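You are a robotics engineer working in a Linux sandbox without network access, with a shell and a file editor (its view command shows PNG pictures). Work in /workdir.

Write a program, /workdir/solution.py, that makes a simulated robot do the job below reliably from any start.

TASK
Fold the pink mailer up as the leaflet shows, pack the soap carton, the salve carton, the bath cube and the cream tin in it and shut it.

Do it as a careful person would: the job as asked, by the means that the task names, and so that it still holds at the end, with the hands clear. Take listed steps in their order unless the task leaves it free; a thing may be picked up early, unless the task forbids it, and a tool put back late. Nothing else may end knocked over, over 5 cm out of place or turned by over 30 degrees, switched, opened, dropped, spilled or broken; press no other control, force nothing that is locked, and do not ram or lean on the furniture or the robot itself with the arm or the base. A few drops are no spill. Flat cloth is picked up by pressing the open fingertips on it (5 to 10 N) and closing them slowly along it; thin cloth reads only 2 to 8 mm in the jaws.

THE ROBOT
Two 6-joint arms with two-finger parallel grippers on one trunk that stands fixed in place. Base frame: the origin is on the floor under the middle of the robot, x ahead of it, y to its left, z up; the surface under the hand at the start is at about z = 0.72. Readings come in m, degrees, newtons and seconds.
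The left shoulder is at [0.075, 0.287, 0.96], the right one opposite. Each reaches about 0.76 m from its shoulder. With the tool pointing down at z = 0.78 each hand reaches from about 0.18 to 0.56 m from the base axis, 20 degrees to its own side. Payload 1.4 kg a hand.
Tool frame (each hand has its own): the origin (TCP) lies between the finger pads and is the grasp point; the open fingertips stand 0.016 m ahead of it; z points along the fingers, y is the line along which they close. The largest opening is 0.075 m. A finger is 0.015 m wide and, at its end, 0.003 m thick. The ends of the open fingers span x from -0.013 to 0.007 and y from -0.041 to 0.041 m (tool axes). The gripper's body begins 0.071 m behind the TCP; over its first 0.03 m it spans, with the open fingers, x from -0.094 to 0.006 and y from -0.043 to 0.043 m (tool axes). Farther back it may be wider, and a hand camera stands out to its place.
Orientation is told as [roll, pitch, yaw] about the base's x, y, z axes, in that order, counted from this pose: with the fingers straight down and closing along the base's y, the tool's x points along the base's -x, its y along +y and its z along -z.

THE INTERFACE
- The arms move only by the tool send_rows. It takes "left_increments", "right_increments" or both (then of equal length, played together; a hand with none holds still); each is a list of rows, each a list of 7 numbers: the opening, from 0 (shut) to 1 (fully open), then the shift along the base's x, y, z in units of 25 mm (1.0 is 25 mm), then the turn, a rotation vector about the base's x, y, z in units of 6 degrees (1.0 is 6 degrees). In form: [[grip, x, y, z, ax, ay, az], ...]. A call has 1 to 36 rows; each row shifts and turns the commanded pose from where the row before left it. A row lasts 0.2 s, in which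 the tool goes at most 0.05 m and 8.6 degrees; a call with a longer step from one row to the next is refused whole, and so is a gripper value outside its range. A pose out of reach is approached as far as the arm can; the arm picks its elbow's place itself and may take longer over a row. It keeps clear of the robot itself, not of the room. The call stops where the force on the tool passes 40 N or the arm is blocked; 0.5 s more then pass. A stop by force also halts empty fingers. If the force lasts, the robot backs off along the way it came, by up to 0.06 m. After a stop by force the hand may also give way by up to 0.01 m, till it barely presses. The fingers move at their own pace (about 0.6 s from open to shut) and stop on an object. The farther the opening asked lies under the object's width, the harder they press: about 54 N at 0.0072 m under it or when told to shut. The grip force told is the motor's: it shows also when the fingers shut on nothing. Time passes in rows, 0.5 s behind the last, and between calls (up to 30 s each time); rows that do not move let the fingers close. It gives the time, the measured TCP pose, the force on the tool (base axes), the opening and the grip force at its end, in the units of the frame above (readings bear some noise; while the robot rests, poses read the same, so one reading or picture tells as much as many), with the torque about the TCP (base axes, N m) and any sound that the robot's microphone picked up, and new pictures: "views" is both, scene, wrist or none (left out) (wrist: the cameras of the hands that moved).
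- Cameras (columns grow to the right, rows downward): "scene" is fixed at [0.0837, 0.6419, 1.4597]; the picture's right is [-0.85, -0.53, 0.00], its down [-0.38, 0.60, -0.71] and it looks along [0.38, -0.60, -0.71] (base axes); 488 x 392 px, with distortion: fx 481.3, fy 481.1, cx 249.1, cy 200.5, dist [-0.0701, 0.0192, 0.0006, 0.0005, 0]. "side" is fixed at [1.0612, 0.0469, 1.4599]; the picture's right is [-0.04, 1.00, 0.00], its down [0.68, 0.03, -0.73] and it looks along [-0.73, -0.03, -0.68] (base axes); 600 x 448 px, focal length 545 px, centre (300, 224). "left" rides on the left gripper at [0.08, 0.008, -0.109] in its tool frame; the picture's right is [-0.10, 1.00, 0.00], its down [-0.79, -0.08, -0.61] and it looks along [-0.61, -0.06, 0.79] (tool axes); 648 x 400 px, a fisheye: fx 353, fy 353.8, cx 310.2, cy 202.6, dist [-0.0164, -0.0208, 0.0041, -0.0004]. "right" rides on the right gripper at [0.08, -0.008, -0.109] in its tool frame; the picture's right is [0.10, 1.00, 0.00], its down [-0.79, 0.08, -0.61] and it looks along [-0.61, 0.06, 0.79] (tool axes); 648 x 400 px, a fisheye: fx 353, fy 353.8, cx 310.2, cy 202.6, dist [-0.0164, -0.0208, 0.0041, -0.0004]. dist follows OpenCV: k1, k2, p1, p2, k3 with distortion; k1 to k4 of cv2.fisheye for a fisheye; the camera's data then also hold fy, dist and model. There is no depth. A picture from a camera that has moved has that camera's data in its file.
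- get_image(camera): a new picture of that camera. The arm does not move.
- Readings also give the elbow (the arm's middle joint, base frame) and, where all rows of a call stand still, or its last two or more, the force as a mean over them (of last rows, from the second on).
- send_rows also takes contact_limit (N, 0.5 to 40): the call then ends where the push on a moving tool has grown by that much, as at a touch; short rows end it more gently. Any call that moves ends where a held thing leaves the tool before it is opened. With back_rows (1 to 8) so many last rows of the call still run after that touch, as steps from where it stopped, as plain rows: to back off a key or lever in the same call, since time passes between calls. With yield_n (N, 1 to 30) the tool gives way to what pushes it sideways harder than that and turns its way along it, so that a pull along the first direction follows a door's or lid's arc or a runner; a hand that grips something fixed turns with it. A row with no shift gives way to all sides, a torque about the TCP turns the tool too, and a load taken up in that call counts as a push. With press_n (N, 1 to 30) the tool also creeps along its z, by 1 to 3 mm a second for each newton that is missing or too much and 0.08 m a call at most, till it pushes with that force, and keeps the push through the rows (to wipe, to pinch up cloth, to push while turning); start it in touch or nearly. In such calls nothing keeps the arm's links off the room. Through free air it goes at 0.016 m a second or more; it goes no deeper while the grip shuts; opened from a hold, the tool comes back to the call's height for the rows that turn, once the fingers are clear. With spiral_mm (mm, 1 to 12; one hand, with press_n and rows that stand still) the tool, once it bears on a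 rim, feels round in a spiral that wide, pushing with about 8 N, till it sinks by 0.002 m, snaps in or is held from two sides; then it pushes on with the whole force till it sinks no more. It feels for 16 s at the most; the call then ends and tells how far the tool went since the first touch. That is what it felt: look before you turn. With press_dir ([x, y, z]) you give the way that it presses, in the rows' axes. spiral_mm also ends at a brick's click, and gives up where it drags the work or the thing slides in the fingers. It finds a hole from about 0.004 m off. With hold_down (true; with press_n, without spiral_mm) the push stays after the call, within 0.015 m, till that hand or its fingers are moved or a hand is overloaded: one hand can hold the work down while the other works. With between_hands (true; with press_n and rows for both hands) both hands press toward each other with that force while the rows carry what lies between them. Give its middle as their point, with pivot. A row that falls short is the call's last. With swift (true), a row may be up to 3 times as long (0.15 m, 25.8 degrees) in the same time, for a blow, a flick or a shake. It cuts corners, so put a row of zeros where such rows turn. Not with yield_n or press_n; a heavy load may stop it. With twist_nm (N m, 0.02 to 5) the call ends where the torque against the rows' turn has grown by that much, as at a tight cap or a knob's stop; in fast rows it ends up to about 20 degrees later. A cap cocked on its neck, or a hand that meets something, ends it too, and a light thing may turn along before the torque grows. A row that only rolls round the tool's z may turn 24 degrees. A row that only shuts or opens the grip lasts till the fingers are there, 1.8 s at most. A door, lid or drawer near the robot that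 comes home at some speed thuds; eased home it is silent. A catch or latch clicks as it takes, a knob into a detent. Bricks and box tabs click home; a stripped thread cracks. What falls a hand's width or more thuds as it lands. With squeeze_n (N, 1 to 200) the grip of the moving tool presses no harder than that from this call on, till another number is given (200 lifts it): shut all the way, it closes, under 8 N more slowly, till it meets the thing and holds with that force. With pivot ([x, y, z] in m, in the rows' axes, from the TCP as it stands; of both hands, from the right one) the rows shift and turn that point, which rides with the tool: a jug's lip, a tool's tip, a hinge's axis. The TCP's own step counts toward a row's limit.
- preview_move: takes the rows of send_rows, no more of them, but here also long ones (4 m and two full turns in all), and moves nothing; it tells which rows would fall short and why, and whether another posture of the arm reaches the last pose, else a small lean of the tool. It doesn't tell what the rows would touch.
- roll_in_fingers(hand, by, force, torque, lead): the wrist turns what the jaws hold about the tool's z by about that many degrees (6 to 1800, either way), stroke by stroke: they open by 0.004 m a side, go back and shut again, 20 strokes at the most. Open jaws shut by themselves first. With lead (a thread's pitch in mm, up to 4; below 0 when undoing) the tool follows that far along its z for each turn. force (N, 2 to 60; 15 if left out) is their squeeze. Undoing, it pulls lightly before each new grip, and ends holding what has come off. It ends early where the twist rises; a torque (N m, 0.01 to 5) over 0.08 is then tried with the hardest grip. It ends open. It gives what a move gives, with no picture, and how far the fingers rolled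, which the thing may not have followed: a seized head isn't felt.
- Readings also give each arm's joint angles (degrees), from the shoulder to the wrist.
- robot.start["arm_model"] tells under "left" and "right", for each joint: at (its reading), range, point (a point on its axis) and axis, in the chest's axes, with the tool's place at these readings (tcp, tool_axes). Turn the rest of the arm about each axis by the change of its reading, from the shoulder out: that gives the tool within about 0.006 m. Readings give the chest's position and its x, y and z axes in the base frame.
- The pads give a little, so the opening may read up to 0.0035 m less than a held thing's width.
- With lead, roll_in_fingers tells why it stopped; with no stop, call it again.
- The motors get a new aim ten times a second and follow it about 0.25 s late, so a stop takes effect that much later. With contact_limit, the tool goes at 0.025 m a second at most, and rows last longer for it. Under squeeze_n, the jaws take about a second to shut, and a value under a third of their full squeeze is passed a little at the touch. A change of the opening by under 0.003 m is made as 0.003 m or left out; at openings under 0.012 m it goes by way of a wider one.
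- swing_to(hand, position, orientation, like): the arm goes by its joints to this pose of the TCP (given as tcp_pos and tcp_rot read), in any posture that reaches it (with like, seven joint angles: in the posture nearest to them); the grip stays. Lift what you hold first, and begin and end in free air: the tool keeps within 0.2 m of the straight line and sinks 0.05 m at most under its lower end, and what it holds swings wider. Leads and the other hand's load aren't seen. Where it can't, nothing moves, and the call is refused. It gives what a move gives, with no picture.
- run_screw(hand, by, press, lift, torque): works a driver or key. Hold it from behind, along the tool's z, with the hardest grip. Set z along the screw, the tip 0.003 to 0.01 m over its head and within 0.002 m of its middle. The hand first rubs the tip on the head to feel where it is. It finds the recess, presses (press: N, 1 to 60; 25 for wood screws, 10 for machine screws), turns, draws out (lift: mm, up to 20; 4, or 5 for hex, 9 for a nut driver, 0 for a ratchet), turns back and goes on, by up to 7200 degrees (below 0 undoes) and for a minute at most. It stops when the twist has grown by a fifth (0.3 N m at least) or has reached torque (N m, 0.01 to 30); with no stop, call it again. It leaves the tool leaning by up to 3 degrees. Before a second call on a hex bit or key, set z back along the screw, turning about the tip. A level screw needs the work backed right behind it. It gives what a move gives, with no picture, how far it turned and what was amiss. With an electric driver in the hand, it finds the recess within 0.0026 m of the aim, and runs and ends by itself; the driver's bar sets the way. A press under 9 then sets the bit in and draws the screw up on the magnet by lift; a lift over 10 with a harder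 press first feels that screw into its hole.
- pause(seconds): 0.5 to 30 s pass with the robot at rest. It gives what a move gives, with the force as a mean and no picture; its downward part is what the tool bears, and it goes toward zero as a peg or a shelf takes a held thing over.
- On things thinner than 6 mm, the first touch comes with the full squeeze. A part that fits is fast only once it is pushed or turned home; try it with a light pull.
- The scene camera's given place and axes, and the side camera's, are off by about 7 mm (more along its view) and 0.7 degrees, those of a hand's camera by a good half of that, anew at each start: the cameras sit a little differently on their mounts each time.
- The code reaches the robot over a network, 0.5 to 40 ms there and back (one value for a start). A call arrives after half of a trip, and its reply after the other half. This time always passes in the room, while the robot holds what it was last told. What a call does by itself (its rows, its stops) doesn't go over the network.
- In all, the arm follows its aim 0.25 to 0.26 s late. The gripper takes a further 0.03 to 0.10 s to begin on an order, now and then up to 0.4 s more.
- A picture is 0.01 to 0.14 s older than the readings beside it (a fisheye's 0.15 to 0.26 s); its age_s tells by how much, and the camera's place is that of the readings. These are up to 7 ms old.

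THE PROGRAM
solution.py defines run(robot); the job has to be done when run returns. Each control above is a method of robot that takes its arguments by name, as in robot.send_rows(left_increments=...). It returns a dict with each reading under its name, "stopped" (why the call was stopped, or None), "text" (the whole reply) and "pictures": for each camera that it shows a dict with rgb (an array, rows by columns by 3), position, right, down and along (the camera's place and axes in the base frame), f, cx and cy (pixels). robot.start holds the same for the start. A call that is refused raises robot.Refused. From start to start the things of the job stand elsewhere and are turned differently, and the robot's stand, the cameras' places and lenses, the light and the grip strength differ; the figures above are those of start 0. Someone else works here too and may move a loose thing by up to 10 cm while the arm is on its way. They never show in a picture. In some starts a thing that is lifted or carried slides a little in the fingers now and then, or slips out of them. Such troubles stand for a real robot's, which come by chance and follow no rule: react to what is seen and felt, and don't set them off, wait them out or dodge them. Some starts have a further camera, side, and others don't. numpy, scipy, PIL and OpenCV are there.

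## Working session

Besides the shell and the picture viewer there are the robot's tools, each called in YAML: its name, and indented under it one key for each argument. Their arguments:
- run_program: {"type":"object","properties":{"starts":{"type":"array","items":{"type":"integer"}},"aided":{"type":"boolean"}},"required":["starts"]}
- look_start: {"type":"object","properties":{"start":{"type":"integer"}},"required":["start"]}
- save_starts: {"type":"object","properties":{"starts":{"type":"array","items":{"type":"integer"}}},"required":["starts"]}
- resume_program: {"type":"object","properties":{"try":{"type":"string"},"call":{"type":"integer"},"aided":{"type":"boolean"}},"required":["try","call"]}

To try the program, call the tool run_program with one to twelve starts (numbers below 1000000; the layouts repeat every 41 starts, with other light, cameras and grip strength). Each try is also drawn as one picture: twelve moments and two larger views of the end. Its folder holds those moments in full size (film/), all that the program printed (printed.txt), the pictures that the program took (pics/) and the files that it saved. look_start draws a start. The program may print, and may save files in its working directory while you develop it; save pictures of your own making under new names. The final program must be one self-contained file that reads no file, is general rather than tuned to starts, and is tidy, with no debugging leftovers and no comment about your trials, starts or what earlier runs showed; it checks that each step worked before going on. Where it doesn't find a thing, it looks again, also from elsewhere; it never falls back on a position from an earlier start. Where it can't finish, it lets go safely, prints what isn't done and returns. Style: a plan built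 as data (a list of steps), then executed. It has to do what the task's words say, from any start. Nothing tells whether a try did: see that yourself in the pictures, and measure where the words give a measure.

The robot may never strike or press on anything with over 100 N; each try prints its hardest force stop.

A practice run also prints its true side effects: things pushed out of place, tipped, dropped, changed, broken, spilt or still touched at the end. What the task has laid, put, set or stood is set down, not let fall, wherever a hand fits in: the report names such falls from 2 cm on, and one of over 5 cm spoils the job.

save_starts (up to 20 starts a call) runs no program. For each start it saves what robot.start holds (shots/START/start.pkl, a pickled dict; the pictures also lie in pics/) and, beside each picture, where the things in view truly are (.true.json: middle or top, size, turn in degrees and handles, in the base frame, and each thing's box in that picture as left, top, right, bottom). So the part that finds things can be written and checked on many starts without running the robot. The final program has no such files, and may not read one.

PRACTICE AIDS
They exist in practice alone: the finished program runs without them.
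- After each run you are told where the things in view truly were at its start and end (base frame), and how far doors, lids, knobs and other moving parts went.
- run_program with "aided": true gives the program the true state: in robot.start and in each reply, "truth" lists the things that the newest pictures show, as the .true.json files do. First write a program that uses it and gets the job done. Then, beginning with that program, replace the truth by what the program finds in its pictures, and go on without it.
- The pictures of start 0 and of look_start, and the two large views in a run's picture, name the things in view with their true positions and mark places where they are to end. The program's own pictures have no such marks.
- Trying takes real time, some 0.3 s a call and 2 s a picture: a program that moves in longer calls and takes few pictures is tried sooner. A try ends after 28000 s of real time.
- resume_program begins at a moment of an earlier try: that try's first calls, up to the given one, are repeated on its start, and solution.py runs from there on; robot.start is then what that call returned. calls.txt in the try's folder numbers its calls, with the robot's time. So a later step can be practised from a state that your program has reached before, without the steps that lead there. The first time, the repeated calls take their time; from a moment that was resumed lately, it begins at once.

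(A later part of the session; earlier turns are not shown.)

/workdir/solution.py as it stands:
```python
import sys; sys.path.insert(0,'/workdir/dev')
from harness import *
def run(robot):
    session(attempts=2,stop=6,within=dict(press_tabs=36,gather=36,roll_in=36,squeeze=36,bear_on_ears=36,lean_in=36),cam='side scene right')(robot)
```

run_program:
  starts: [91,42,46,43,44]
  aided: true

```text
start 91: the program ran to its end; ended at 718 s after 383 calls; force stops 0; side effects: none; picture: runs/137_start91/film.png
truly, at the start (base frame, m): pink mailer middle [0.476, 0.05, 0.721], turned -71.0 degrees; soap carton middle [0.402, 0.414, 0.73], turned -78.0 degrees; pink mailer inside top [0.48, 0.052, 0.723], turned -71.0 degrees; salve carton middle [0.422, -0.249, 0.73], turned -111.0 degrees; bath cube middle [0.515, 0.401, 0.731], turned -109.0 degrees; cream tin middle [0.53, -0.235, 0.729], turned -97.0 degrees; pink mailer front wall middle [0.398, 0.023, 0.721], turned to 0.0 degrees (shut 90.0, open 0.0); pink mailer left inner wall middle [0.412, 0.231, 0.721], turned to 0.0 degrees (shut 90.0, open 0.0); pink mailer right front ear middle [0.439, -0.089, 0.721], turned to -0.0 degrees (shut 90.0, open 0.0); pink mailer left wall top middle [0.423, 0.201, 0.721], turned to 0.0 degrees (shut 90.0, open 0.0); pink mailer left front ear middle [0.36, 0.135, 0.721], turned to -0.0 degrees (shut 90.0, open 0.0); pink mailer left outer wall middle [0.434, 0.17, 0.721], turned to -0.0 degrees (shut 90.0, open 0.0); pink mailer left back ear middle [0.514, 0.189, 0.721], turned to 0.0 degrees (shut 90.0, open 0.0); pink mailer right outer wall middle [0.519, -0.07, 0.721], turned to -0.0 degrees (shut 90.0, open 0.0); pink mailer right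 wall top middle [0.529, -0.101, 0.721], turned to 0.0 degrees (shut 90.0, open 0.0); pink mailer right inner wall middle [0.54, -0.131, 0.721], turned to 0.0 degrees (shut 90.0, open 0.0)
truly, at the end (base frame, m): pink mailer middle [0.415, -0.019, 0.721], turned -94.0 degrees; soap carton middle [0.402, 0.414, 0.73], turned -78.0 degrees; pink mailer inside top [0.419, -0.019, 0.723], turned -94.0 degrees; salve carton middle [0.534, -0.355, 0.73], turned -111.0 degrees; bath cube middle [0.515, 0.401, 0.731], turned -109.0 degrees; cream tin middle [0.562, -0.266, 0.729], turned -97.0 degrees; pink mailer right lid wing middle [0.459, -0.13, 0.833], turned to -1.2 degrees (shut 90.0, open 0.0); pink mailer right wall top middle [0.408, -0.113, 0.779], turned to 93.0 degrees (shut 90.0, open 0.0); pink mailer right outer wall middle [0.408, -0.117, 0.751], turned to 89.5 degrees (shut 90.0, open 0.0); pink mailer right inner wall middle [0.408, -0.11, 0.751], turned to 86.3 degrees (shut 90.0, open 0.0); pink mailer tuck flap middle [0.466, -0.022, 0.91], turned to 0.0 degrees (shut 90.0, open 0.0); pink mailer left front ear middle [0.391, 0.081, 0.75], turned to 83.1 degrees (shut 90.0, open 0.0); pink mailer lid middle [0.467, -0.023, 0.832], turned to -0.5 degrees (shut 90.0, open 0.0); pink mailer left inner wall middle [0.43, 0.172, 0.729], turned to 14.5 degrees (shut 90.0, open 0.0); pink mailer left lid wing middle [0.475, 0.085, 0.833], turned to 0.0 degrees (shut 90.0, open 0.0); pink mailer left wall top middle [0.427, 0.141, 0.722], turned to -0.4 degrees (shut 90.0, open 0.0)
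truly, parts that move: pink mailer front wall turns from 90 (shut) to 0 (open) degrees: 0 at the start, -0.1 to 146.2 on the way, 88.2 at the end; pink mailer left inner wall turns from 90 (shut) to 0 (open) degrees: 0 at the start, 0 to 37.9 on the way, 14.5 at the end; pink mailer right front ear turns from 90 (shut) to 0 (open) degrees: -0 at the start, -34.4 to 161.5 on the way, 89.5 at the end; pink mailer left wall top turns from 90 (shut) to 0 (open) degrees: 0 at the start, -0.4 to 0.3 on the way, -0.4 at the end; pink mailer left front ear turns from 90 (shut) to 0 (open) degrees: -0 at the start, -9.3 to 160.9 on the way, 83.1 at the end; pink mailer left outer wall turns from 90 (shut) to 0 (open) degrees: -0 at the start, -0 to 0.7 on the way, 0.4 at the end; pink mailer left back ear turns from 90 (shut) to 0 (open) degrees: 0 at the start, -28.9 to 155.6 on the way, 79.9 at the end; pink mailer right outer wall turns from 90 (shut) to 0 (open) degrees: -0 at the start, -0.1 to 90.4 on the way, 89.5 at the end
end [7] call 383 t 718 real 1148 cpu 74 pics 189

start 42: the program ran to its end; ended at 738 s after 412 calls; force stops 0; side effects: none; picture: runs/137_start42/film.png
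truly, at the start (base frame, m): pink mailer middle [0.411, 0.108, 0.721], turned -66.0 degrees; soap carton middle [0.356, 0.364, 0.73], turned -94.0 degrees; pink mailer inside top [0.414, 0.11, 0.723], turned -66.0 degrees; salve carton middle [0.358, -0.276, 0.73], turned -113.0 degrees; bath cube middle [0.449, 0.401, 0.731], turned -98.0 degrees; cream tin middle [0.442, -0.233, 0.729], turned -75.0 degrees; pink mailer right front ear middle [0.383, -0.033, 0.721], turned to -0.0 degrees (shut 90.0, open 0.0); pink mailer front wall middle [0.335, 0.075, 0.721], turned to 0.0 degrees (shut 90.0, open 0.0); pink mailer right outer wall middle [0.462, -0.009, 0.721], turned to -0.0 degrees (shut 90.0, open 0.0); pink mailer left wall top middle [0.347, 0.254, 0.721], turned to 0.0 degrees (shut 90.0, open 0.0); pink mailer left outer wall middle [0.36, 0.225, 0.721], turned to -0.0 degrees (shut 90.0, open 0.0); pink mailer right wall top middle [0.475, -0.039, 0.721], turned to 0.0 degrees (shut 90.0, open 0.0); pink mailer left inner wall middle [0.334, 0.284, 0.721], turned to 0.0 degrees (shut 90.0, open 0.0); pink mailer left front ear middle [0.288, 0.184, 0.721], turned to -0.0 degrees (shut 90.0, open 0.0); pink mailer right inner wall middle [0.487, -0.068, 0.721], turned to 0.0 degrees (shut 90.0, open 0.0); pink mailer left back ear middle [0.438, 0.249, 0.721], turned to 0.0 degrees (shut 90.0, open 0.0)
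truly, at the end (base frame, m): pink mailer middle [0.405, -0.022, 0.722], turned -91.0 degrees; soap carton middle [0.37, 0.44, 0.73], turned -95.0 degrees; pink mailer inside top [0.409, -0.022, 0.723], turned -91.0 degrees; salve carton middle [0.344, -0.381, 0.73], turned -114.0 degrees; bath cube middle [0.449, 0.401, 0.731], turned -98.0 degrees; cream tin middle [0.533, -0.32, 0.729], turned -75.0 degrees; pink mailer right lid wing middle [0.461, -0.131, 0.833], turned to -1.3 degrees (shut 90.0, open 0.0); pink mailer left lid wing middle [0.464, 0.085, 0.832], turned to 0.0 degrees (shut 90.0, open 0.0); pink mailer right wall top middle [0.404, -0.117, 0.779], turned to 94.9 degrees (shut 90.0, open 0.0); pink mailer left inner wall middle [0.408, 0.169, 0.729], turned to 14.1 degrees (shut 90.0, open 0.0); pink mailer right outer wall middle [0.404, -0.121, 0.751], turned to 89.6 degrees (shut 90.0, open 0.0); pink mailer right inner wall middle [0.404, -0.114, 0.75], turned to 85.3 degrees (shut 90.0, open 0.0); pink mailer left wall top middle [0.407, 0.138, 0.722], turned to -0.4 degrees (shut 90.0, open 0.0); pink mailer tuck flap middle [0.465, -0.023, 0.91], turned to -0.0 degrees (shut 90.0, open 0.0); pink mailer left back ear middle [0.439, 0.08, 0.75], turned to 70.7 degrees (shut 90.0, open 0.0); pink mailer lid middle [0.462, -0.023, 0.832], turned to -0.5 degrees (shut 90.0, open 0.0)
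truly, parts that move: pink mailer right front ear turns from 90 (shut) to 0 (open) degrees: -0 at the start, -34.7 to 159.2 on the way, 89.5 at the end; pink mailer front wall turns from 90 (shut) to 0 (open) degrees: 0 at the start, 0 to 145.7 on the way, 87.5 at the end; pink mailer right outer wall turns from 90 (shut) to 0 (open) degrees: -0 at the start, -0.1 to 90.4 on the way, 89.6 at the end; pink mailer left wall top turns from 90 (shut) to 0 (open) degrees: 0 at the start, -0.4 to 0.5 on the way, -0.4 at the end; pink mailer left outer wall turns from 90 (shut) to 0 (open) degrees: -0 at the start, -0.2 to 0.8 on the way, 0.5 at the end; pink mailer right wall top turns from 90 (shut) to 0 (open) degrees: 0 at the start, -0.5 to 95.1 on the way, 94.9 at the end; pink mailer left inner wall turns from 90 (shut) to 0 (open) degrees: 0 at the start, 0 to 38.4 on the way, 14.1 at the end; pink mailer left front ear turns from 90 (shut) to 0 (open) degrees: -0 at the start, -8.6 to 162.1 on the way, 78 at the end
end [7] call 412 t 738 real 1189 cpu 76 pics 203

start 46: the program ran to its end; ended at 816 s after 573 calls; force stops 0; side effects: none; picture: runs/137_start46/film.png
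truly, at the start (base frame, m): pink mailer middle [0.445, 0.012, 0.721], turned -55.0 degrees; soap carton middle [0.414, 0.303, 0.73], turned -86.0 degrees; pink mailer inside top [0.448, 0.014, 0.723], turned -55.0 degrees; salve carton middle [0.397, -0.268, 0.73], turned -78.0 degrees; bath cube middle [0.497, 0.337, 0.731], turned -71.0 degrees; cream tin middle [0.521, -0.277, 0.729], turned -77.0 degrees; pink mailer left inner wall middle [0.334, 0.168, 0.721], turned to 0.0 degrees (shut 90.0, open 0.0); pink mailer left wall top middle [0.352, 0.142, 0.721], turned to 0.0 degrees (shut 90.0, open 0.0); pink mailer front wall middle [0.377, -0.036, 0.721], turned to 0.0 degrees (shut 90.0, open 0.0); pink mailer left outer wall middle [0.371, 0.116, 0.721], turned to -0.0 degrees (shut 90.0, open 0.0); pink mailer left front ear middle [0.31, 0.061, 0.721], turned to -0.0 degrees (shut 90.0, open 0.0); pink mailer right front ear middle [0.447, -0.132, 0.721], turned to -0.0 degrees (shut 90.0, open 0.0); pink mailer left back ear middle [0.443, 0.156, 0.721], turned to 0.0 degrees (shut 90.0, open 0.0); pink mailer right outer wall middle [0.519, -0.092, 0.721], turned to -0.0 degrees (shut 90.0, open 0.0); pink mailer right wall top middle [0.538, -0.119, 0.721], turned to 0.0 degrees (shut 90.0, open 0.0); pink mailer left lid wing middle [0.517, 0.195, 0.721], turned to 0.0 degrees (shut 90.0, open 0.0)
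truly, at the end (base frame, m): pink mailer middle [0.403, -0.03, 0.721], turned -92.0 degrees; soap carton middle [0.411, 0.363, 0.73], turned -86.0 degrees; pink mailer inside top [0.407, -0.03, 0.723], turned -92.0 degrees; salve carton middle [0.391, -0.412, 0.73], turned -78.0 degrees; bath cube middle [0.497, 0.337, 0.731], turned -71.0 degrees; cream tin middle [0.525, -0.318, 0.729], turned -77.0 degrees; pink mailer right lid wing middle [0.484, -0.141, 0.828], turned to -1.1 degrees (shut 90.0, open 0.0); pink mailer left lid wing middle [0.492, 0.075, 0.828], turned to 0.1 degrees (shut 90.0, open 0.0); pink mailer right wall top middle [0.398, -0.165, 0.77], turned to 51.0 degrees (shut 90.0, open 0.0); pink mailer right inner wall middle [0.399, -0.137, 0.78], turned to 63.3 degrees (shut 90.0, open 0.0); pink mailer left inner wall middle [0.41, 0.16, 0.729], turned to 14.0 degrees (shut 90.0, open 0.0); pink mailer right back ear middle [0.439, -0.131, 0.755], turned to 79.5 degrees (shut 90.0, open 0.0); pink mailer left back ear middle [0.446, 0.067, 0.755], turned to 80.1 degrees (shut 90.0, open 0.0); pink mailer right outer wall middle [0.399, -0.147, 0.744], turned to 50.4 degrees (shut 90.0, open 0.0); pink mailer left wall top middle [0.409, 0.13, 0.722], turned to -0.4 degrees (shut 90.0, open 0.0); pink mailer left front ear middle [0.368, 0.072, 0.754], turned to 76.4 degrees (shut 90.0, open 0.0)
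truly, parts that move: pink mailer left inner wall turns from 90 (shut) to 0 (open) degrees: 0 at the start, 0 to 38.1 on the way, 14 at the end; pink mailer left wall top turns from 90 (shut) to 0 (open) degrees: 0 at the start, -0.4 to 0.3 on the way, -0.4 at the end; pink mailer front wall turns from 90 (shut) to 0 (open) degrees: 0 at the start, 0 to 146.6 on the way, 75 at the end; pink mailer left outer wall turns from 90 (shut) to 0 (open) degrees: -0 at the start, -0.1 to 0.9 on the way, 0.7 at the end; pink mailer left front ear turns from 90 (shut) to 0 (open) degrees: -0 at the start, -10 to 162.1 on the way, 76.4 at the end; pink mailer right front ear turns from 90 (shut) to 0 (open) degrees: -0 at the start, -34.7 to 161.1 on the way, 82.7 at the end; pink mailer left back ear turns from 90 (shut) to 0 (open) degrees: 0 at the start, -29.4 to 156.8 on the way, 80.1 at the end; pink mailer right outer wall turns from 90 (shut) to 0 (open) degrees: -0 at the start, -0 to 90.3 on the way, 50.4 at the end
fold the right side wall: the tabs do not click
fold the right side wall: the tabs do not click
STOPPED could not fold the right side wall
end [6] call 573 t 816 real 1377 cpu 78 pics 316

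start 43: the program ran to its end; ended at 776 s after 509 calls; force stops 0; side effects: none; picture: runs/137_start43/film.png
truly, at the start (base frame, m): pink mailer middle [0.351, -0.02, 0.721], turned -103.0 degrees; soap carton middle [0.295, 0.247, 0.73], turned -81.0 degrees; pink mailer inside top [0.355, -0.02, 0.723], turned -103.0 degrees; salve carton middle [0.32, -0.34, 0.73], turned -90.0 degrees; bath cube middle [0.399, 0.29, 0.731], turned -84.0 degrees; cream tin middle [0.435, -0.328, 0.729], turned -97.0 degrees; pink mailer right wall top middle [0.316, -0.176, 0.721], turned to 0.0 degrees (shut 90.0, open 0.0); pink mailer right inner wall middle [0.309, -0.207, 0.721], turned to 0.0 degrees (shut 90.0, open 0.0); pink mailer right outer wall middle [0.323, -0.144, 0.721], turned to -0.0 degrees (shut 90.0, open 0.0); pink mailer right back ear middle [0.405, -0.153, 0.721], turned to 0.0 degrees (shut 90.0, open 0.0); pink mailer right front ear middle [0.245, -0.117, 0.721], turned to -0.0 degrees (shut 90.0, open 0.0); pink mailer front wall middle [0.27, -0.001, 0.721], turned to 0.0 degrees (shut 90.0, open 0.0); pink mailer left front ear middle [0.298, 0.114, 0.721], turned to -0.0 degrees (shut 90.0, open 0.0); pink mailer right lid wing middle [0.488, -0.161, 0.721], turned to 0.0 degrees (shut 90.0, open 0.0); pink mailer left outer wall middle [0.379, 0.105, 0.721], turned to -0.0 degrees (shut 90.0, open 0.0); pink mailer back wall middle [0.432, -0.038, 0.721], turned to -0.0 degrees (shut 90.0, open 0.0)
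truly, at the end (base frame, m): pink mailer middle [0.401, 0.006, 0.721], turned -90.0 degrees; soap carton middle [0.306, 0.34, 0.73], turned -81.0 degrees; pink mailer inside top [0.405, 0.006, 0.723], turned -90.0 degrees; bath cube middle [0.393, 0.401, 0.731], turned -84.0 degrees; cream tin middle [0.434, -0.346, 0.729], turned -97.0 degrees; pink mailer right lid wing middle [0.457, -0.102, 0.833], turned to -1.2 degrees (shut 90.0, open 0.0); pink mailer left lid wing middle [0.455, 0.114, 0.833], turned to 0.0 degrees (shut 90.0, open 0.0); pink mailer right wall top middle [0.401, -0.09, 0.779], turned to 93.4 degrees (shut 90.0, open 0.0); pink mailer left inner wall middle [0.4, 0.196, 0.729], turned to 13.7 degrees (shut 90.0, open 0.0); pink mailer right outer wall middle [0.401, -0.093, 0.751], turned to 89.5 degrees (shut 90.0, open 0.0); pink mailer left back ear middle [0.431, 0.105, 0.749], turned to 80.2 degrees (shut 90.0, open 0.0); pink mailer left wall top middle [0.4, 0.165, 0.722], turned to -0.4 degrees (shut 90.0, open 0.0); pink mailer right inner wall middle [0.401, -0.086, 0.751], turned to 85.9 degrees (shut 90.0, open 0.0); pink mailer left front ear middle [0.37, 0.104, 0.749], turned to 81.2 degrees (shut 90.0, open 0.0); pink mailer left outer wall middle [0.4, 0.133, 0.722], turned to 0.4 degrees (shut 90.0, open 0.0); pink mailer tuck flap middle [0.457, 0.006, 0.91], turned to -0.0 degrees (shut 90.0, open 0.0)
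truly, parts that move: pink mailer right wall top turns from 90 (shut) to 0 (open) degrees: 0 at the start, -0.4 to 100 on the way, 93.4 at the end; pink mailer right inner wall turns from 90 (shut) to 0 (open) degrees: 0 at the start, 0 to 116.2 on the way, 85.9 at the end; pink mailer right outer wall turns from 90 (shut) to 0 (open) degrees: -0 at the start, -0.2 to 90.4 on the way, 89.5 at the end; pink mailer right back ear turns from 90 (shut) to 0 (open) degrees: 0 at the start, -28.4 to 157.7 on the way, 89.5 at the end; pink mailer right front ear turns from 90 (shut) to 0 (open) degrees: -0 at the start, -9.5 to 162.8 on the way, 89.5 at the end; pink mailer front wall turns from 90 (shut) to 0 (open) degrees: 0 at the start, 0 to 146.3 on the way, 89.3 at the end; pink mailer left front ear turns from 90 (shut) to 0 (open) degrees: -0 at the start, -35.4 to 157.9 on the way, 81.2 at the end; pink mailer right lid wing turns from 90 (shut) to 0 (open) degrees: 0 at the start, -2.9 to 0.1 on the way, -1.2 at the end
fold the right side wall: the tabs do not click
end [7] call 509 t 775 real 1290 cpu 73 pics 270

start 44: the program ran to its end; ended at 858 s after 601 calls; force stops 0; side effects: none; picture: runs/137_start44/film.png
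truly, at the start (base frame, m): pink mailer middle [0.449, 0.122, 0.721], turned -95.0 degrees; soap carton middle [0.391, 0.396, 0.73], turned -108.0 degrees; pink mailer inside top [0.453, 0.121, 0.723], turned -95.0 degrees; salve carton middle [0.347, -0.232, 0.73], turned -91.0 degrees; bath cube middle [0.456, 0.406, 0.731], turned -93.0 degrees; cream tin middle [0.476, -0.248, 0.729], turned -112.0 degrees; pink mailer left front ear middle [0.379, 0.248, 0.721], turned to -0.0 degrees (shut 90.0, open 0.0); pink mailer left inner wall middle [0.467, 0.313, 0.721], turned to 0.0 degrees (shut 90.0, open 0.0); pink mailer left wall top middle [0.464, 0.281, 0.721], turned to 0.0 degrees (shut 90.0, open 0.0); pink mailer left outer wall middle [0.461, 0.249, 0.721], turned to -0.0 degrees (shut 90.0, open 0.0); pink mailer front wall middle [0.367, 0.13, 0.721], turned to 0.0 degrees (shut 90.0, open 0.0); pink mailer left back ear middle [0.541, 0.232, 0.721], turned to 0.0 degrees (shut 90.0, open 0.0); pink mailer right front ear middle [0.356, 0.011, 0.721], turned to -0.0 degrees (shut 90.0, open 0.0); pink mailer right inner wall middle [0.431, -0.069, 0.721], turned to 0.0 degrees (shut 90.0, open 0.0); pink mailer right wall top middle [0.434, -0.037, 0.721], turned to 0.0 degrees (shut 90.0, open 0.0); pink mailer right outer wall middle [0.437, -0.005, 0.721], turned to -0.0 degrees (shut 90.0, open 0.0)
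truly, at the end (base frame, m): pink mailer middle [0.41, -0.01, 0.721], turned -92.0 degrees; soap carton middle [0.368, 0.444, 0.73], turned -108.0 degrees; pink mailer inside top [0.414, -0.011, 0.723], turned -92.0 degrees; salve carton middle [0.354, -0.38, 0.73], turned -121.0 degrees; bath cube middle [0.456, 0.406, 0.731], turned -93.0 degrees; cream tin middle [0.515, -0.314, 0.729], turned -111.0 degrees; pink mailer right wall top middle [0.406, -0.145, 0.77], turned to 49.8 degrees (shut 90.0, open 0.0); pink mailer right inner wall middle [0.407, -0.117, 0.781], turned to 64.3 degrees (shut 90.0, open 0.0); pink mailer right lid wing middle [0.496, -0.122, 0.827], turned to -1.2 degrees (shut 90.0, open 0.0); pink mailer left front ear middle [0.374, 0.091, 0.755], turned to 78.2 degrees (shut 90.0, open 0.0); pink mailer right outer wall middle [0.406, -0.127, 0.744], turned to 50.5 degrees (shut 90.0, open 0.0); pink mailer right front ear middle [0.368, -0.106, 0.755], turned to 84.3 degrees (shut 90.0, open 0.0); pink mailer right back ear middle [0.447, -0.11, 0.755], turned to 81.0 degrees (shut 90.0, open 0.0); pink mailer left inner wall middle [0.417, 0.18, 0.729], turned to 13.6 degrees (shut 90.0, open 0.0); pink mailer left wall top middle [0.416, 0.149, 0.722], turned to -0.4 degrees (shut 90.0, open 0.0); pink mailer left lid wing middle [0.503, 0.095, 0.827], turned to 0.0 degrees (shut 90.0, open 0.0)
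truly, parts that move: pink mailer left front ear turns from 90 (shut) to 0 (open) degrees: -0 at the start, -33.1 to 161.8 on the way, 78.2 at the end; pink mailer left inner wall turns from 90 (shut) to 0 (open) degrees: 0 at the start, 0 to 37.6 on the way, 13.6 at the end; pink mailer left wall top turns from 90 (shut) to 0 (open) degrees: 0 at the start, -0.4 to 0.4 on the way, -0.4 at the end; pink mailer left outer wall turns from 90 (shut) to 0 (open) degrees: -0 at the start, -0.1 to 2.4 on the way, 0.7 at the end; pink mailer front wall turns from 90 (shut) to 0 (open) degrees: 0 at the start, 0 to 146.5 on the way, 73.5 at the end; pink mailer left back ear turns from 90 (shut) to 0 (open) degrees: 0 at the start, -28.3 to 155.2 on the way, 79.6 at the end; pink mailer right front ear turns from 90 (shut) to 0 (open) degrees: -0 at the start, -9.9 to 163.8 on the way, 84.3 at the end; pink mailer right inner wall turns from 90 (shut) to 0 (open) degrees: 0 at the start, 0 to 117.3 on the way, 64.3 at the end
fold the right side wall: the tabs do not click
fold the right side wall: the tabs do not click
STOPPED could not fold the right side wall
end [6] call 601 t 858 real 1468 cpu 79 pics 334
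```

```bash
cp /workdir/dev/sol_v3.py /workdir/solution.py; cd /workdir/runs; for s in 46 44; do echo "== $s"; sed -n '/^\[6\]/,$p' 137_start$s/out.txt | cut -c1-170 | head -62; done
```

```text
== 46
[6] call 291 t 566 real 894: fold the right side wall (right)
  295 look r at [410. -22. -93.] moved [1.2 0.7 0.2] ERR [-0.2  0.6 -0.5]
  303 look r at [410. -24. -93.] moved [ 1.3 -1.1  0.1] ERR [-0.5 -0.9 -0.5] Router 41(41) | RFear 89~88
  319 look l at [411. -22. -93.] moved [ 0.9  1.6 -0. ] ERR [ 0.4  1.7 -0.5] | RFear 83~88 Rtop 53~55
    320 bear_on_ears:206 9/9 l [73.1  7.7 56.8] w 66.0 Linner 14 front 81 LFear 83 RFear 83 LBear 80 Router 44 Rtop 53 Rinner 12 RBear 79 back 66
    325 lean_in:262 11/11 r [98.4 29.1 65.5] w 32.4 front 80 RFear 87 Router 80 Rtop 62 Rinner 16 RBear 85
    329 gather:211 14/14 l [70.6 -1.3 48.4] w 27.2 front 85 RBear 89 back 92 Rwing -3
    333 gather:211 4/4 l [70.5 -1.2 51.4] w 33.6 front 82 back 88 Rwing -1
    337 roll_in:271 7/7 r [86.1 25.1 47.3] w 35.6 RFear 92 Router 88 Rtop 84 Rinner 28
    341 roll_in:275 6/6 r [83.7 25.9 40.6] w 30.6 N 2 RFear 94 Router 90 Rinner 51
    345 gather:211 4/4 l [71.2 -1.  46.8] w 21.6 front 85 RFear 89 LBear 82 Rtop 90 Rinner 44 back 91
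    349 squeeze:282 8/8 r [82.2 28.4 19.6] w 34.2 Rtop 96 Rinner 57
    353 squeeze:283 11/11 r [94.9 30.6 21.3] w 9.4 N 42 front 86 LFear 81 LBear 85 Rtop 69 Rinner 111
    357 press_tabs:297 5/5 r [94.2 25.5 14.3] w 17.2 Rinner 107
    361 press_tabs:298 6/6 r [96.  25.3 12.9] w 13.6 N 8 Rinner 111
    365 press_tabs:299 9/9 r [95.7 22.4  9.7] w 14.0 N 9 Rtop 70
    369 gather:211 3/3 l [69.2 -1.1 46. ] w 18.4
    373 press_tabs:302 4/4 r [94.8 22.4  9.5] w 17.2 Rinner 108
    377 press_tabs:305 12/12 r [95.9 27.5 15.2] w 8.4 N 57 LBear 88 Rtop 64 Rinner 116
    381 press_tabs:297 4/4 r [94.2 25.2 13. ] w 16.8 Rtop 68 Rinner 108
    385 press_tabs:298 6/6 r [95.4 25.3 12.8] w 13.2 N 11 Rinner 111
    389 press_tabs:299 9/9 r [95.3 22.2  9.3] w 13.2 N 11 Rtop 70
    393 gather:211 3/3 l [68.2 -1.3 46.1] w 18.4
    397 press_tabs:302 4/4 r [94.6 23.   9.5] w 17.6 Rinner 108
    401 press_tabs:305 12/12 r [96.2 25.7 15. ] w 8.4 N 57 Rtop 66 Rinner 114
    405 press_tabs:297 4/4 r [94.9 22.4 12.6] w 17.2 Rtop 69 Rinner 108
    409 press_tabs:298 6/6 r [96.8 23.  12.4] w 13.0 N 12 Rinner 111
    413 press_tabs:299 9/9 r [96.8 18.5  6.6] w 13.2 N 13
    417 gather:211 3/3 l [67.4 -1.4 45.8] w 18.4
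    421 press_tabs:302 4/4 r [96.2 20.7  8.5] w 17.4 Rtop 70 Rinner 108
    425 press_tabs:305 12/12 r [96.1 25.6 15. ] w 8.4 N 57 LBear 90 Rtop 64 Rinner 116
fold the right side wall: the tabs do not click
  442 look lr at [411. -23. -92.] moved [-0.2 -0.3  1.1] ERR [-0.2 -0.4 -0.4] Router 50(50) | front 74~76 Rinner 63~35
  446 look lr at [409. -23. -92.] moved [-1.  -0.1 -0.1] ERR [-1.2 -0.6 -0.5] Router 50(50) Rinner 50(63)
  450 look l at [411. -23. -92.] moved [1.2 0.2 0.1] ERR [-0.1 -0.4 -0.4]
    451 bear_on_ears:206 9/9 l [71.9  0.3 56.6] w 66.6 front 74 LFear 78 RFear 83 LBear 81 Router 50 Rtop 52 Rinner 63 RBear 81 back 72
    456 lean_in:262 10/10 r [95.4 32.5 55.2] w 29.2 RFear 87 Router 83 Rtop 46 RBear 131
    460 gather:211 11/11 l [71.1 -0.7 48.4] w 26.4 front 81 Rtop 56 Rinner 66 RBear 89 back 91
    464 gather:211 4/4 l [70.9  0.2 51. ] w 33.6 BOX [-1.  2.  0.] front 80 Rtop 55 back 87
    468 roll_in:271 5/5 r [88.  26.3 46. ] w 36.2 Rtop 51 Rinner 72
    472 roll_in:275 6/6 r [84.9 22.4 34.3] w 31.6 Router 88 Rtop 63 Rinner 82
    476 gather:211 4/4 l [70.6 -0.2 46.9] w 21.6 front 84 back 92
    480 squeeze:282 8/8 r [83.9 22.9 12.2] w 34.8 RFear 89 Rtop 65 Rinner 93
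    484 squeeze:283 11/11 r [96.2 22.5 13.5] w 9.0 N 58 BOX [ 1. -0. -1.] LBear 85 Router 90 Rinner 115
    488 press_tabs:297 5/5 r [97.2 22.  12.2] w 17.0 Rtop 70 Rinner 108
    492 press_tabs:298 6/6 r [97.9 21.8 12.4] w 13.8 N 8 Rinner 111
    496 press_tabs:299 9/9 r [99.4 18.3  6.8] w 14.4 N 10 Rtop 71
    500 gather:211 3/3 l [68.4 -0.6 46. ] w 17.6
    504 press_tabs:302 4/4 r [98.7 19.4  7.8] w 17.6 Rinner 108
    508 press_tabs:305 12/12 r [97.4 24.8 14.4] w 8.4 N 57 LBear 87 Rtop 65 Rinner 115
    512 press_tabs:297 4/4 r [96.1 21.3 12.6] w 17.2 Rtop 69 Rinner 108
    516 press_tabs:298 6/6 r [97.9 21.2 12.1] w 13.8 N 7 Rinner 111
    520 press_tabs:299 9/9 r [98.2 18.2  7.7] w 14.0 N 8 Rtop 71
    524 gather:211 3/3 l [67.3 -0.7 45.9] w 17.6
    528 press_tabs:302 4/4 r [97.6 19.   8.2] w 17.2 Rinner 108
    532 press_tabs:305 12/12 r [97.4 25.  14.5] w 8.4 N 55 Rtop 64 Rinner 116
    536 press_tabs:297 4/4 r [96.1 23.4 12.1] w 16.8 Rtop 69 Rinner 109
    540 press_tabs:298 6/6 r [97.6 23.3 12.4] w 13.4 N 11 Rinner 111
    544 press_tabs:299 9/9 r [97.9 20.3  8.3] w 13.4 N 11 BOX [1. 2. 0.] Rtop 70
    548 gather:211 3/3 l [67.  -0.6 45.8] w 17.6
    552 press_tabs:302 4/4 r [97.1 21.3  8.9] w 17.6 Rinner 108
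    556 press_tabs:305 12/12 r [97.5 24.7 14.7] w 8.4 N 55 Rtop 63 Rinner 116
== 44
[6] call 309 t 606 real 984: fold the right side wall (right)
  313 look r at [407. -13. -92.] moved [ 1.5 -0.4  0.1] ERR [ 0.3 -1.6  0.3]
  321 look r at [407. -13. -92.] moved [ 0.3 -1.   0. ] ERR [-0.1 -2.4  0.2] Router 41(41)
  337 look l at [409. -12. -92.] moved [1.8 1.4 0.2] ERR [ 1.7 -0.   0.4] | Rtop 50~55
    338 bear_on_ears:206 9/9 l [73.7 11.1 58.9] w 66.0 LFear 82 Linner 14 front 81 LBear 80 RFear 84 Rinner 13 Rtop 50 Router 45 RBear 80 back 65
    343 lean_in:262 11/11 r [96.2 25.7 64.9] w 32.0 front 80 RFear 88 Rinner 17 Rtop 60 Router 82 RBear 86 back 64
    347 gather:211 14/14 l [72.3  3.1 51.1] w 27.2 front 82 RBear 89 Rwing -3 back 92
    351 gather:211 4/4 l [71.5  3.6 52.8] w 33.3 front 80 back 89
    355 roll_in:271 7/7 r [86.5 26.4 48.7] w 35.4 RFear 93 Rinner 35 Rtop 76 Router 89
    359 roll_in:275 7/7 r [83.2 28.3 41.3] w 32.0 RFear 95 Rinner 57 Router 90
    363 gather:211 4/4 l [71.5  3.7 49.5] w 22.1 BOX [-2. -1. -1.] front 83 LBear 83 RFear 92 Rinner 51 Rtop 82 back 91
    367 squeeze:282 8/8 r [81.6 29.  18.3] w 34.3 Rinner 67 Rtop 87
    371 squeeze:283 12/12 r [93.2 28.5 19.6] w 9.2 N 50 BOX [-4. -1. -1.] LBear 90 RFear 90 Rinner 111 Rtop 69
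    375 press_tabs:297 6/6 r [91.7 26.4 14.7] w 17.3 N 5 Rinner 107
    379 press_tabs:298 6/6 r [93.5 26.1 14.6] w 13.3 N 10 Rinner 111
    383 press_tabs:299 9/9 r [95.  24.  11.1] w 13.3 N 12
    387 gather:211 3/3 l [69.8  4.3 48.4] w 18.0 Rtop 70
    391 press_tabs:302 4/4 r [92.7 24.5 11.1] w 18.7 N 17 Rinner 104 Rtop 71
   !! 395 fold_side:346/press_tabs:305 stopped: stopped in row 5 (right hand): the held thing left the tool; the commanded pose is now the
    395 press_tabs:305 12/12 r [90.1 26.3 15.8] w 13.9 BOX [-7.  0. -0.] LBear 80 Rinner 111 Rtop 68
    399 press_tabs:305 2/2 l [69.   4.  47.8] w 17.3 front 84 Rinner 107 Rtop 70
    403 press_tabs:305 8/8 r [91.5 26.7 16.3] w 8.5 N 50 LFear 84 Rinner 117 Rtop 63
    407 press_tabs:297 4/4 r [90.7 21.4 12.8] w 17.3 N 2 Rinner 108 Rtop 70
    411 press_tabs:298 6/6 r [92.7 21.7 12.4] w 13.9 N 7 Rinner 111
    415 press_tabs:299 9/9 r [94.5 18.5  7. ] w 14.6 N 10 Rtop 71
    419 gather:211 3/3 l [67.9  4.4 47.3] w 17.3
    423 press_tabs:302 4/4 r [94.3 19.5  7.6] w 18.0 Rinner 108
    427 press_tabs:305 12/12 r [91.7 24.4 14. ] w 8.2 N 49 Rinner 117 Rtop 62
    431 press_tabs:297 4/4 r [90.8 22.4 12.3] w 17.3 N 2 Rinner 108 Rtop 70
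    435 press_tabs:298 6/6 r [92.3 22.4 12.2] w 13.9 N 13 Rinner 111
    439 press_tabs:299 9/9 r [95.2 19.7  6.9] w 14.3 N 14
    443 gather:211 3/3 l [67.4  4.1 47.3] w 17.3
    447 press_tabs:302 4/4 r [95.1 21.1  8. ] w 17.7 N 2 Rinner 108
    451 press_tabs:305 12/12 r [91.8 24.5 14.6] w 8.2 N 49 LBear 82 Rinner 116 Rtop 64
fold the right side wall: the tabs do not click
  470 look lr at [410. -12. -93.] moved [ 2.5  0.5 -0.6] ERR [ 1.2 -3.2  0.7] Router 51(50) | front 73~75 Rinner 64~35
  474 look lr at [409. -12. -93.] moved [-1.   0.5  0. ] ERR [ 0.3 -2.7  0.8] Router 50(50) Rinner 57(64)
  478 look l at [410.  -9. -93.] moved [0.8 2.3 0.1] ERR [ 1.  -0.5  0.9]
    479 bear_on_ears:206 9/9 l [74.1  5.2 58.8] w 69.0 BOX [-2. -1. -1.] LFear 80 front 77 LBear 79 RFear 84 Rinner 64 Rtop 50 Router 50 RBear 82 back 68
    484 lean_in:262 10/10 r [93.4 33.2 55.7] w 28.6 LFear 78 front 78 RFear 89 Rtop 43 Router 87 RBear 128 back 67
    488 gather:211 11/11 l [73.1  3.2 50.5] w 25.5 front 81 LBear 76 Rinner 73 Rtop 59 Router 86 RBear 89 back 91
    492 gather:211 4/4 l [72.5  3.1 52.8] w 33.3 front 78 back 87
    496 roll_in:271 5/5 r [88.1 25.4 43.6] w 34.3 Rinner 76 Rtop 54
    500 roll_in:275 6/6 r [85.6 22.6 33.8] w 30.3 Rinner 83 Rtop 64 Router 88
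    504 gather:211 4/4 l [73.3  4.2 49.5] w 21.4 front 82 back 92
    508 squeeze:282 8/8 r [84.6 22.  12.2] w 32.6 Rinner 94 Rtop 65 Router 89
    512 squeeze:283 11/11 r [94.  23.4 13.6] w 9.2 N 50 LBear 81 Rinner 115
    516 press_tabs:297 5/5 r [94.5 23.  12.8] w 17.3 Rinner 109 Rtop 68
    520 press_tabs:298 6/6 r [95.6 22.7 12.5] w 13.9 N 9 Rinner 112
    524 press_tabs:299 9/9 r [97.9 20.4  8.4] w 13.9 N 11 Rtop 70
    528 gather:211 3/3 l [71.   5.  48.4] w 18.4
    532 press_tabs:302 4/4 r [97.7 22.2  9.5] w 17.3 Rinner 108
    536 press_tabs:305 12/12 r [95.2 26.6 15.2] w 8.5 N 49 BOX [-2.  1.  0.] LBear 85 Rinner 115 Rtop 65 Router 90
    540 press_tabs:297 4/4 r [94.  22.7 13. ] w 17.0 Rinner 108 Rtop 69
    544 press_tabs:298 6/6 r [95.6 23.  13.2] w 13.6 N 7 Rinner 111
    548 press_tabs:299 9/9 r [97.7 20.6  8.7] w 14.3 N 11 Rtop 70
    552 gather:211 3/3 l [69.4  4.9 48.3] w 18.4
    556 press_tabs:302 4/4 r [97.3 22.2 10.2] w 18.0 N 2 Rinner 108
    560 press_tabs:305 12/12 r [95.5 26.8 14.5] w 8.5 N 49 Rinner 116 Rtop 63
    564 press_tabs:297 4/4 r [94.7 25.1 13. ] w 17.0 Rinner 108 Rtop 69
    568 press_tabs:298 6/6 r [95.6 25.2 12.9] w 13.3 N 12 Rinner 111
    572 press_tabs:299 9/9 r [96.7 22.7 10.3] w 13.3 N 12
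```

```bash
cd /workdir/runs; for s in 43 91 42; do echo "== $s"; sed -n '/^\[6\]/,$p' 137_start$s/out.txt | cut -c1-170 | grep -v "lean_in\|bear_on" | head -$([ $s = 43 ] && echo 75 || echo 30); done
```

```text
== 43
[6] call 281 t 551 real 865: fold the right side wall (right)
  285 look r at [404.  -2. -91.] moved [ 1.9  0.2 -0.1] ERR [ 1.1 -0.6 -0.7]
  293 look r at [402.  -3. -91.] moved [-0.4 -1.3 -0. ] ERR [-0.3 -2.1 -0.7] Router 41(42) | RFear 89~89
  309 look l at [404.  -1. -91.] moved [1.5 2.5 0. ] ERR [ 1.2  0.5 -0.7] | Rtop 53~55 RFear 84~89
    319 gather:211 14/14 l [71.5  0.6 48.4] w 27.0 RBear 89 front 81 Rwing -3 back 92
    323 gather:211 4/4 l [70.9  0.1 50. ] w 33.7 front 80 back 89 LBear 82
    327 roll_in:271 7/7 r [86.1 28.8 45.7] w 34.6 N 4 Rtop 74 Rinner 43 Router 90 RFear 96
    331 roll_in:275 6/6 r [84.  29.5 40.2] w 31.1 N 3 Rtop 72 Rinner 64
    335 gather:211 4/4 l [71.2  0.8 46.5] w 21.5 BOX [-2.  1. -0.] Rtop 79 Rinner 58 RFear 91 front 82 back 91 LBear 84
    339 squeeze:282 8/8 r [81.1 28.8 16.7] w 34.3 Rtop 87 Rinner 68 front 84 LBear 86
    343 squeeze:283 12/12 r [93.1 27.7 17.8] w 9.1 N 58 BOX [-4. -2. -0.] Rtop 70 Rinner 110 LBear 92
    347 press_tabs:297 6/6 r [94.2 24.4 13.2] w 16.6
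    351 press_tabs:298 6/6 r [94.6 24.7 13. ] w 13.9 N 7
    355 press_tabs:299 9/9 r [96.  21.8  8.7] w 14.2 N 9
    359 gather:211 3/3 l [69.1  1.2 45.4] w 17.4
    363 press_tabs:302 4/4 r [96.2 24.5 10.1] w 17.5 N 2
    367 press_tabs:305 12/12 r [93.6 27.5 15. ] w 8.5 N 54 Rtop 64 Rinner 116
    371 press_tabs:297 4/4 r [92.7 25.2 13.1] w 17.4 N 2 Rtop 70 Rinner 107 LBear 94
    375 press_tabs:298 6/6 r [93.8 25.1 13.2] w 13.8 N 9 Rinner 110
    379 press_tabs:299 9/9 r [95.3 21.7  7.7] w 14.2 N 11
    383 gather:211 3/3 l [68.6  0.9 45.2] w 17.5 Rtop 71
    387 press_tabs:302 4/4 r [92.2 23.2  9.6] w 17.8 N 5 BOX [-6. -1. -0.] Rinner 106
    391 press_tabs:305 12/12 r [92.1 28.2 15.3] w 8.3 N 57 Rtop 64 Rinner 116 LBear 96
    395 press_tabs:297 4/4 r [90.7 25.3 13.3] w 17.2 Rtop 69 Rinner 108
    399 press_tabs:298 6/6 r [92.  25.2 13. ] w 13.7 N 11 Rinner 111
    403 press_tabs:299 9/9 r [93.5 22.   9.2] w 13.7 N 12 Rtop 70
    407 gather:211 3/3 l [68.7  1.2 45.2] w 17.3
    411 press_tabs:302 4/4 r [91.9 22.7  9.7] w 16.9 Rinner 108
    415 press_tabs:305 12/12 r [91.4 27.6 14.8] w 8.3 N 59 Rtop 65 Rinner 115
fold the right side wall: the tabs do not click
  432 look lr at [404.   3. -92.] moved [ 1.3  5.  -0.6] ERR [ 0.7 -0.9 -0.3] Router 51(51) | Rinner 63~35 front 74~75 back 74~89
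  436 look lr at [404.   3. -92.] moved [-0.3  0.  -0. ] ERR [ 0.5 -0.8 -0.3] Router 50(51) Rinner 51(63)
  441 look l at [405.   3. -92.] moved [ 0.8 -0.   0.1] ERR [ 1.3 -0.8 -0.2]
    451 gather:211 11/11 l [72.9 -2.  46.7] w 26.7 Rtop 56 Rinner 75 RFear 89 front 89 back 89 LBear 82
    455 gather:211 4/4 l [72.2 -1.9 49.8] w 33.4 front 85 back 85
    459 roll_in:271 5/5 r [87.5 26.1 42.1] w 34.7 Rtop 58
    463 roll_in:275 6/6 r [84.5 22.7 32.4] w 30.8 Rtop 66 Rinner 81 Router 87
    467 gather:211 4/4 l [72.8 -2.  45.1] w 20.9 RBear 89 front 89 back 90
    471 squeeze:282 8/8 r [82.6 22.6 11.6] w 33.1 Rtop 72 Rinner 85 Router 90
    475 squeeze:283 11/11 r [94.4 21.7 13.5] w 8.8 N 58 BOX [-3.  3.  2.] Rtop 70 Rinner 110 LFear 82 LBear 86
   !! 479 fold_side:346/press_tabs:297 heard: click, click
    479 press_tabs:297 5/5 r [95.8 21.5 10.9] w 16.8 Rtop 81 Rinner 99
    483 press_tabs:298 6/6 r [95.6 21.6 10.8] w 13.7 N 6
    487 press_tabs:299 9/9 r [96.2 19.4  7.3] w 14.3 N 10 Rtop 84 Rinner 96
    491 press_tabs:302 4/4 r [97.9 21.4  6.5] w 17.5 Rtop 94 Rinner 86
    495 press_tabs:308 9/9 r [91.5 26.7 15.8] w 26.7 Rtop 93
    499 press_tabs:309 7/7 r [90.   3.4 80.5] w 26.7
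  509 look lr at [409.   5. -90.] moved [4.9 1.9 2.2] ERR [ 0.8  0.  -0.1] Router 88(90) | Rtop 93~90 Rinner 86~90 RBear 90~88 RFear 90~89 front 89~91 back 90~89
end [7] call 509 t 775 real 1290 cpu 73 pics 270
== 91
[6] call 287 t 596 real 939: fold the right side wall (right)
  291 look r at [410. -13. -94.] moved [ 1.2  0.3 -0. ] ERR [-0.7 -0.9  0.1]
  299 look r at [409. -14. -94.] moved [-0.2 -0.6 -0.1] ERR [-1.5 -1.7 -0. ] Router 41(41) | RFear 89~73
  315 look l at [411. -13. -94.] moved [ 1.3  1.3 -0. ] ERR [-1.2  0.6 -0. ] | RFear 83~73 Rtop 51~55
    325 gather:211 14/14 l [71.  -0.  48.3] w 28.4 front 88 RBear 89 back 92
    329 gather:211 4/4 l [71.  -0.2 50.2] w 33.1 front 86 back 89
    333 roll_in:271 7/7 r [85.9 24.2 44.6] w 35.2 RFear 90 Router 90 Rtop 92 Rinner 23
    337 roll_in:275 6/6 r [84.3 23.4 35.2] w 32.2 Router 89 Rtop 97 Rinner 42
    341 gather:211 4/4 l [71.6  0.5 46.1] w 22.0 front 88 back 91
    345 squeeze:282 8/8 r [84.8 27.4 17.6] w 32.4 Rtop 98 Rinner 59
    349 squeeze:283 11/11 r [94.  29.6 19.6] w 9.0 N 52 BOX [-2.  2.  0.] LFear 86 LBear 83 Router 90 Rtop 69 Rinner 111
    353 press_tabs:297 6/6 r [93.3 27.2 15.9] w 16.7 N 4 Rinner 107
    357 press_tabs:298 6/6 r [94.5 27.5 14.5] w 12.6 N 8 Rinner 111
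   !! 361 fold_side:346/press_tabs:299 heard: click, click
    361 press_tabs:299 9/9 r [95.2 24.9  9.8] w 12.7 N 9 Rtop 83 Rinner 98
    365 press_tabs:302 4/4 r [95.3 26.   8.5] w 16.9 Rtop 94 Rinner 86
    369 press_tabs:308 9/9 r [93.3 24.6 14.5] w 26.4
    373 press_tabs:309 7/7 r [91.7  1.5 81.4] w 26.4 Rtop 93
  383 look lr at [411. -13. -94.] moved [1.4 0.2 0.3] ERR [-0.5 -0.9 -0.8] Router 88(90) | front 88~91 RFear 90~73 Rtop 93~90 Rinner 86~90 RBear 90~90 back 91~92
end [7] call 383 t 718 real 1148 cpu 74 pics 189
== 42
[6] call 305 t 607 real 965: fold the right side wall (right)
  309 look r at [404. -20. -91.] moved [ 1.3 -0.1  0.1] ERR [ 0.5 -0.8  0.3]
  317 look r at [403. -22. -91.] moved [-0.5 -1.9  0.1] ERR [-1.6 -1.6  0.4] Router 40(40) | RFear 88~75
  333 look l at [406. -20. -91.] moved [ 2.9  2.  -0.1] ERR [1.3 1.4 0.3] | RFear 82~75 Rtop 57~55
    343 gather:211 14/14 l [70.9  2.4 49.8] w 25.7 front 83 RBear 89 back 92 Rwing -3
    347 gather:211 4/4 l [70.5  3.1 52.5] w 33.3 front 80 Rtop 65 LFear 84 back 87
    351 roll_in:271 7/7 r [84.6 26.5 49.2] w 35.6 N 3 RFear 107 front 81 Router 90 Rtop 73 Rinner 31
   !! 355 fold_side:342/roll_in:275 stopped: stopped in row 3 (right hand): the held thing left the tool; the commanded pose is now the
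    355 roll_in:275 6/6 r [84.5 27.4 44.6] w 34.5 BOX [-2.  2. -0.] RFear 89 Router 86 Rtop 75 Rinner 49 back 81
    359 roll_in:275 2/2 l [71.8  3.1 51.9] w 33.3 BOX [-4.  2. -0.] Rtop 74 Rinner 52 back 82
    363 roll_in:275 4/4 r [81.3 24.4 37.1] w 31.9 Router 88 Rtop 79 Rinner 59
    367 gather:211 4/4 l [72.5  2.4 48.2] w 20.9 front 85 Rtop 82 LFear 82 Rinner 56 LBear 76 back 88
    371 squeeze:282 8/8 r [79.4 22.8 10.6] w 34.2 Router 90 Rtop 93 Rinner 63
    375 squeeze:283 12/12 r [95.8 21.7 12.4] w 8.8 N 59 BOX [ 0.  0. -0.] Rtop 71 LFear 80 Rinner 109 LBear 72
   !! 379 fold_side:346/press_tabs:297 heard: click, click
    379 press_tabs:297 6/6 r [97.3 19.   9.3] w 16.3 Rtop 82 Rinner 97
    383 press_tabs:298 6/6 r [97.3 19.1  9.2] w 13.3 N 11
    387 press_tabs:299 9/9 r [97.5 15.5  3.7] w 13.3 N 12 Rtop 94 Rinner 86
    391 press_tabs:302 4/4 r [97.4 16.5  4.3] w 17.5 N 2 front 86 Rtop 95
    395 press_tabs:308 9/9 r [96.4 22.1 14.2] w 26.7 back 89
    399 press_tabs:309 7/7 r [94.2 -0.6 81.8] w 26.7
  412 look lr at [405. -22. -91.] moved [ 1.  -1.6  0.4] ERR [ 1.9 -0.2  0.8] Router 86(90) | RFear 90~75 front 88~89 Rtop 95~90 LFear 78~89 Rinner 85~90 LBear 71~92 RBea
end [7] call 412 t 738 real 1189 cpu 76 pics 203
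```

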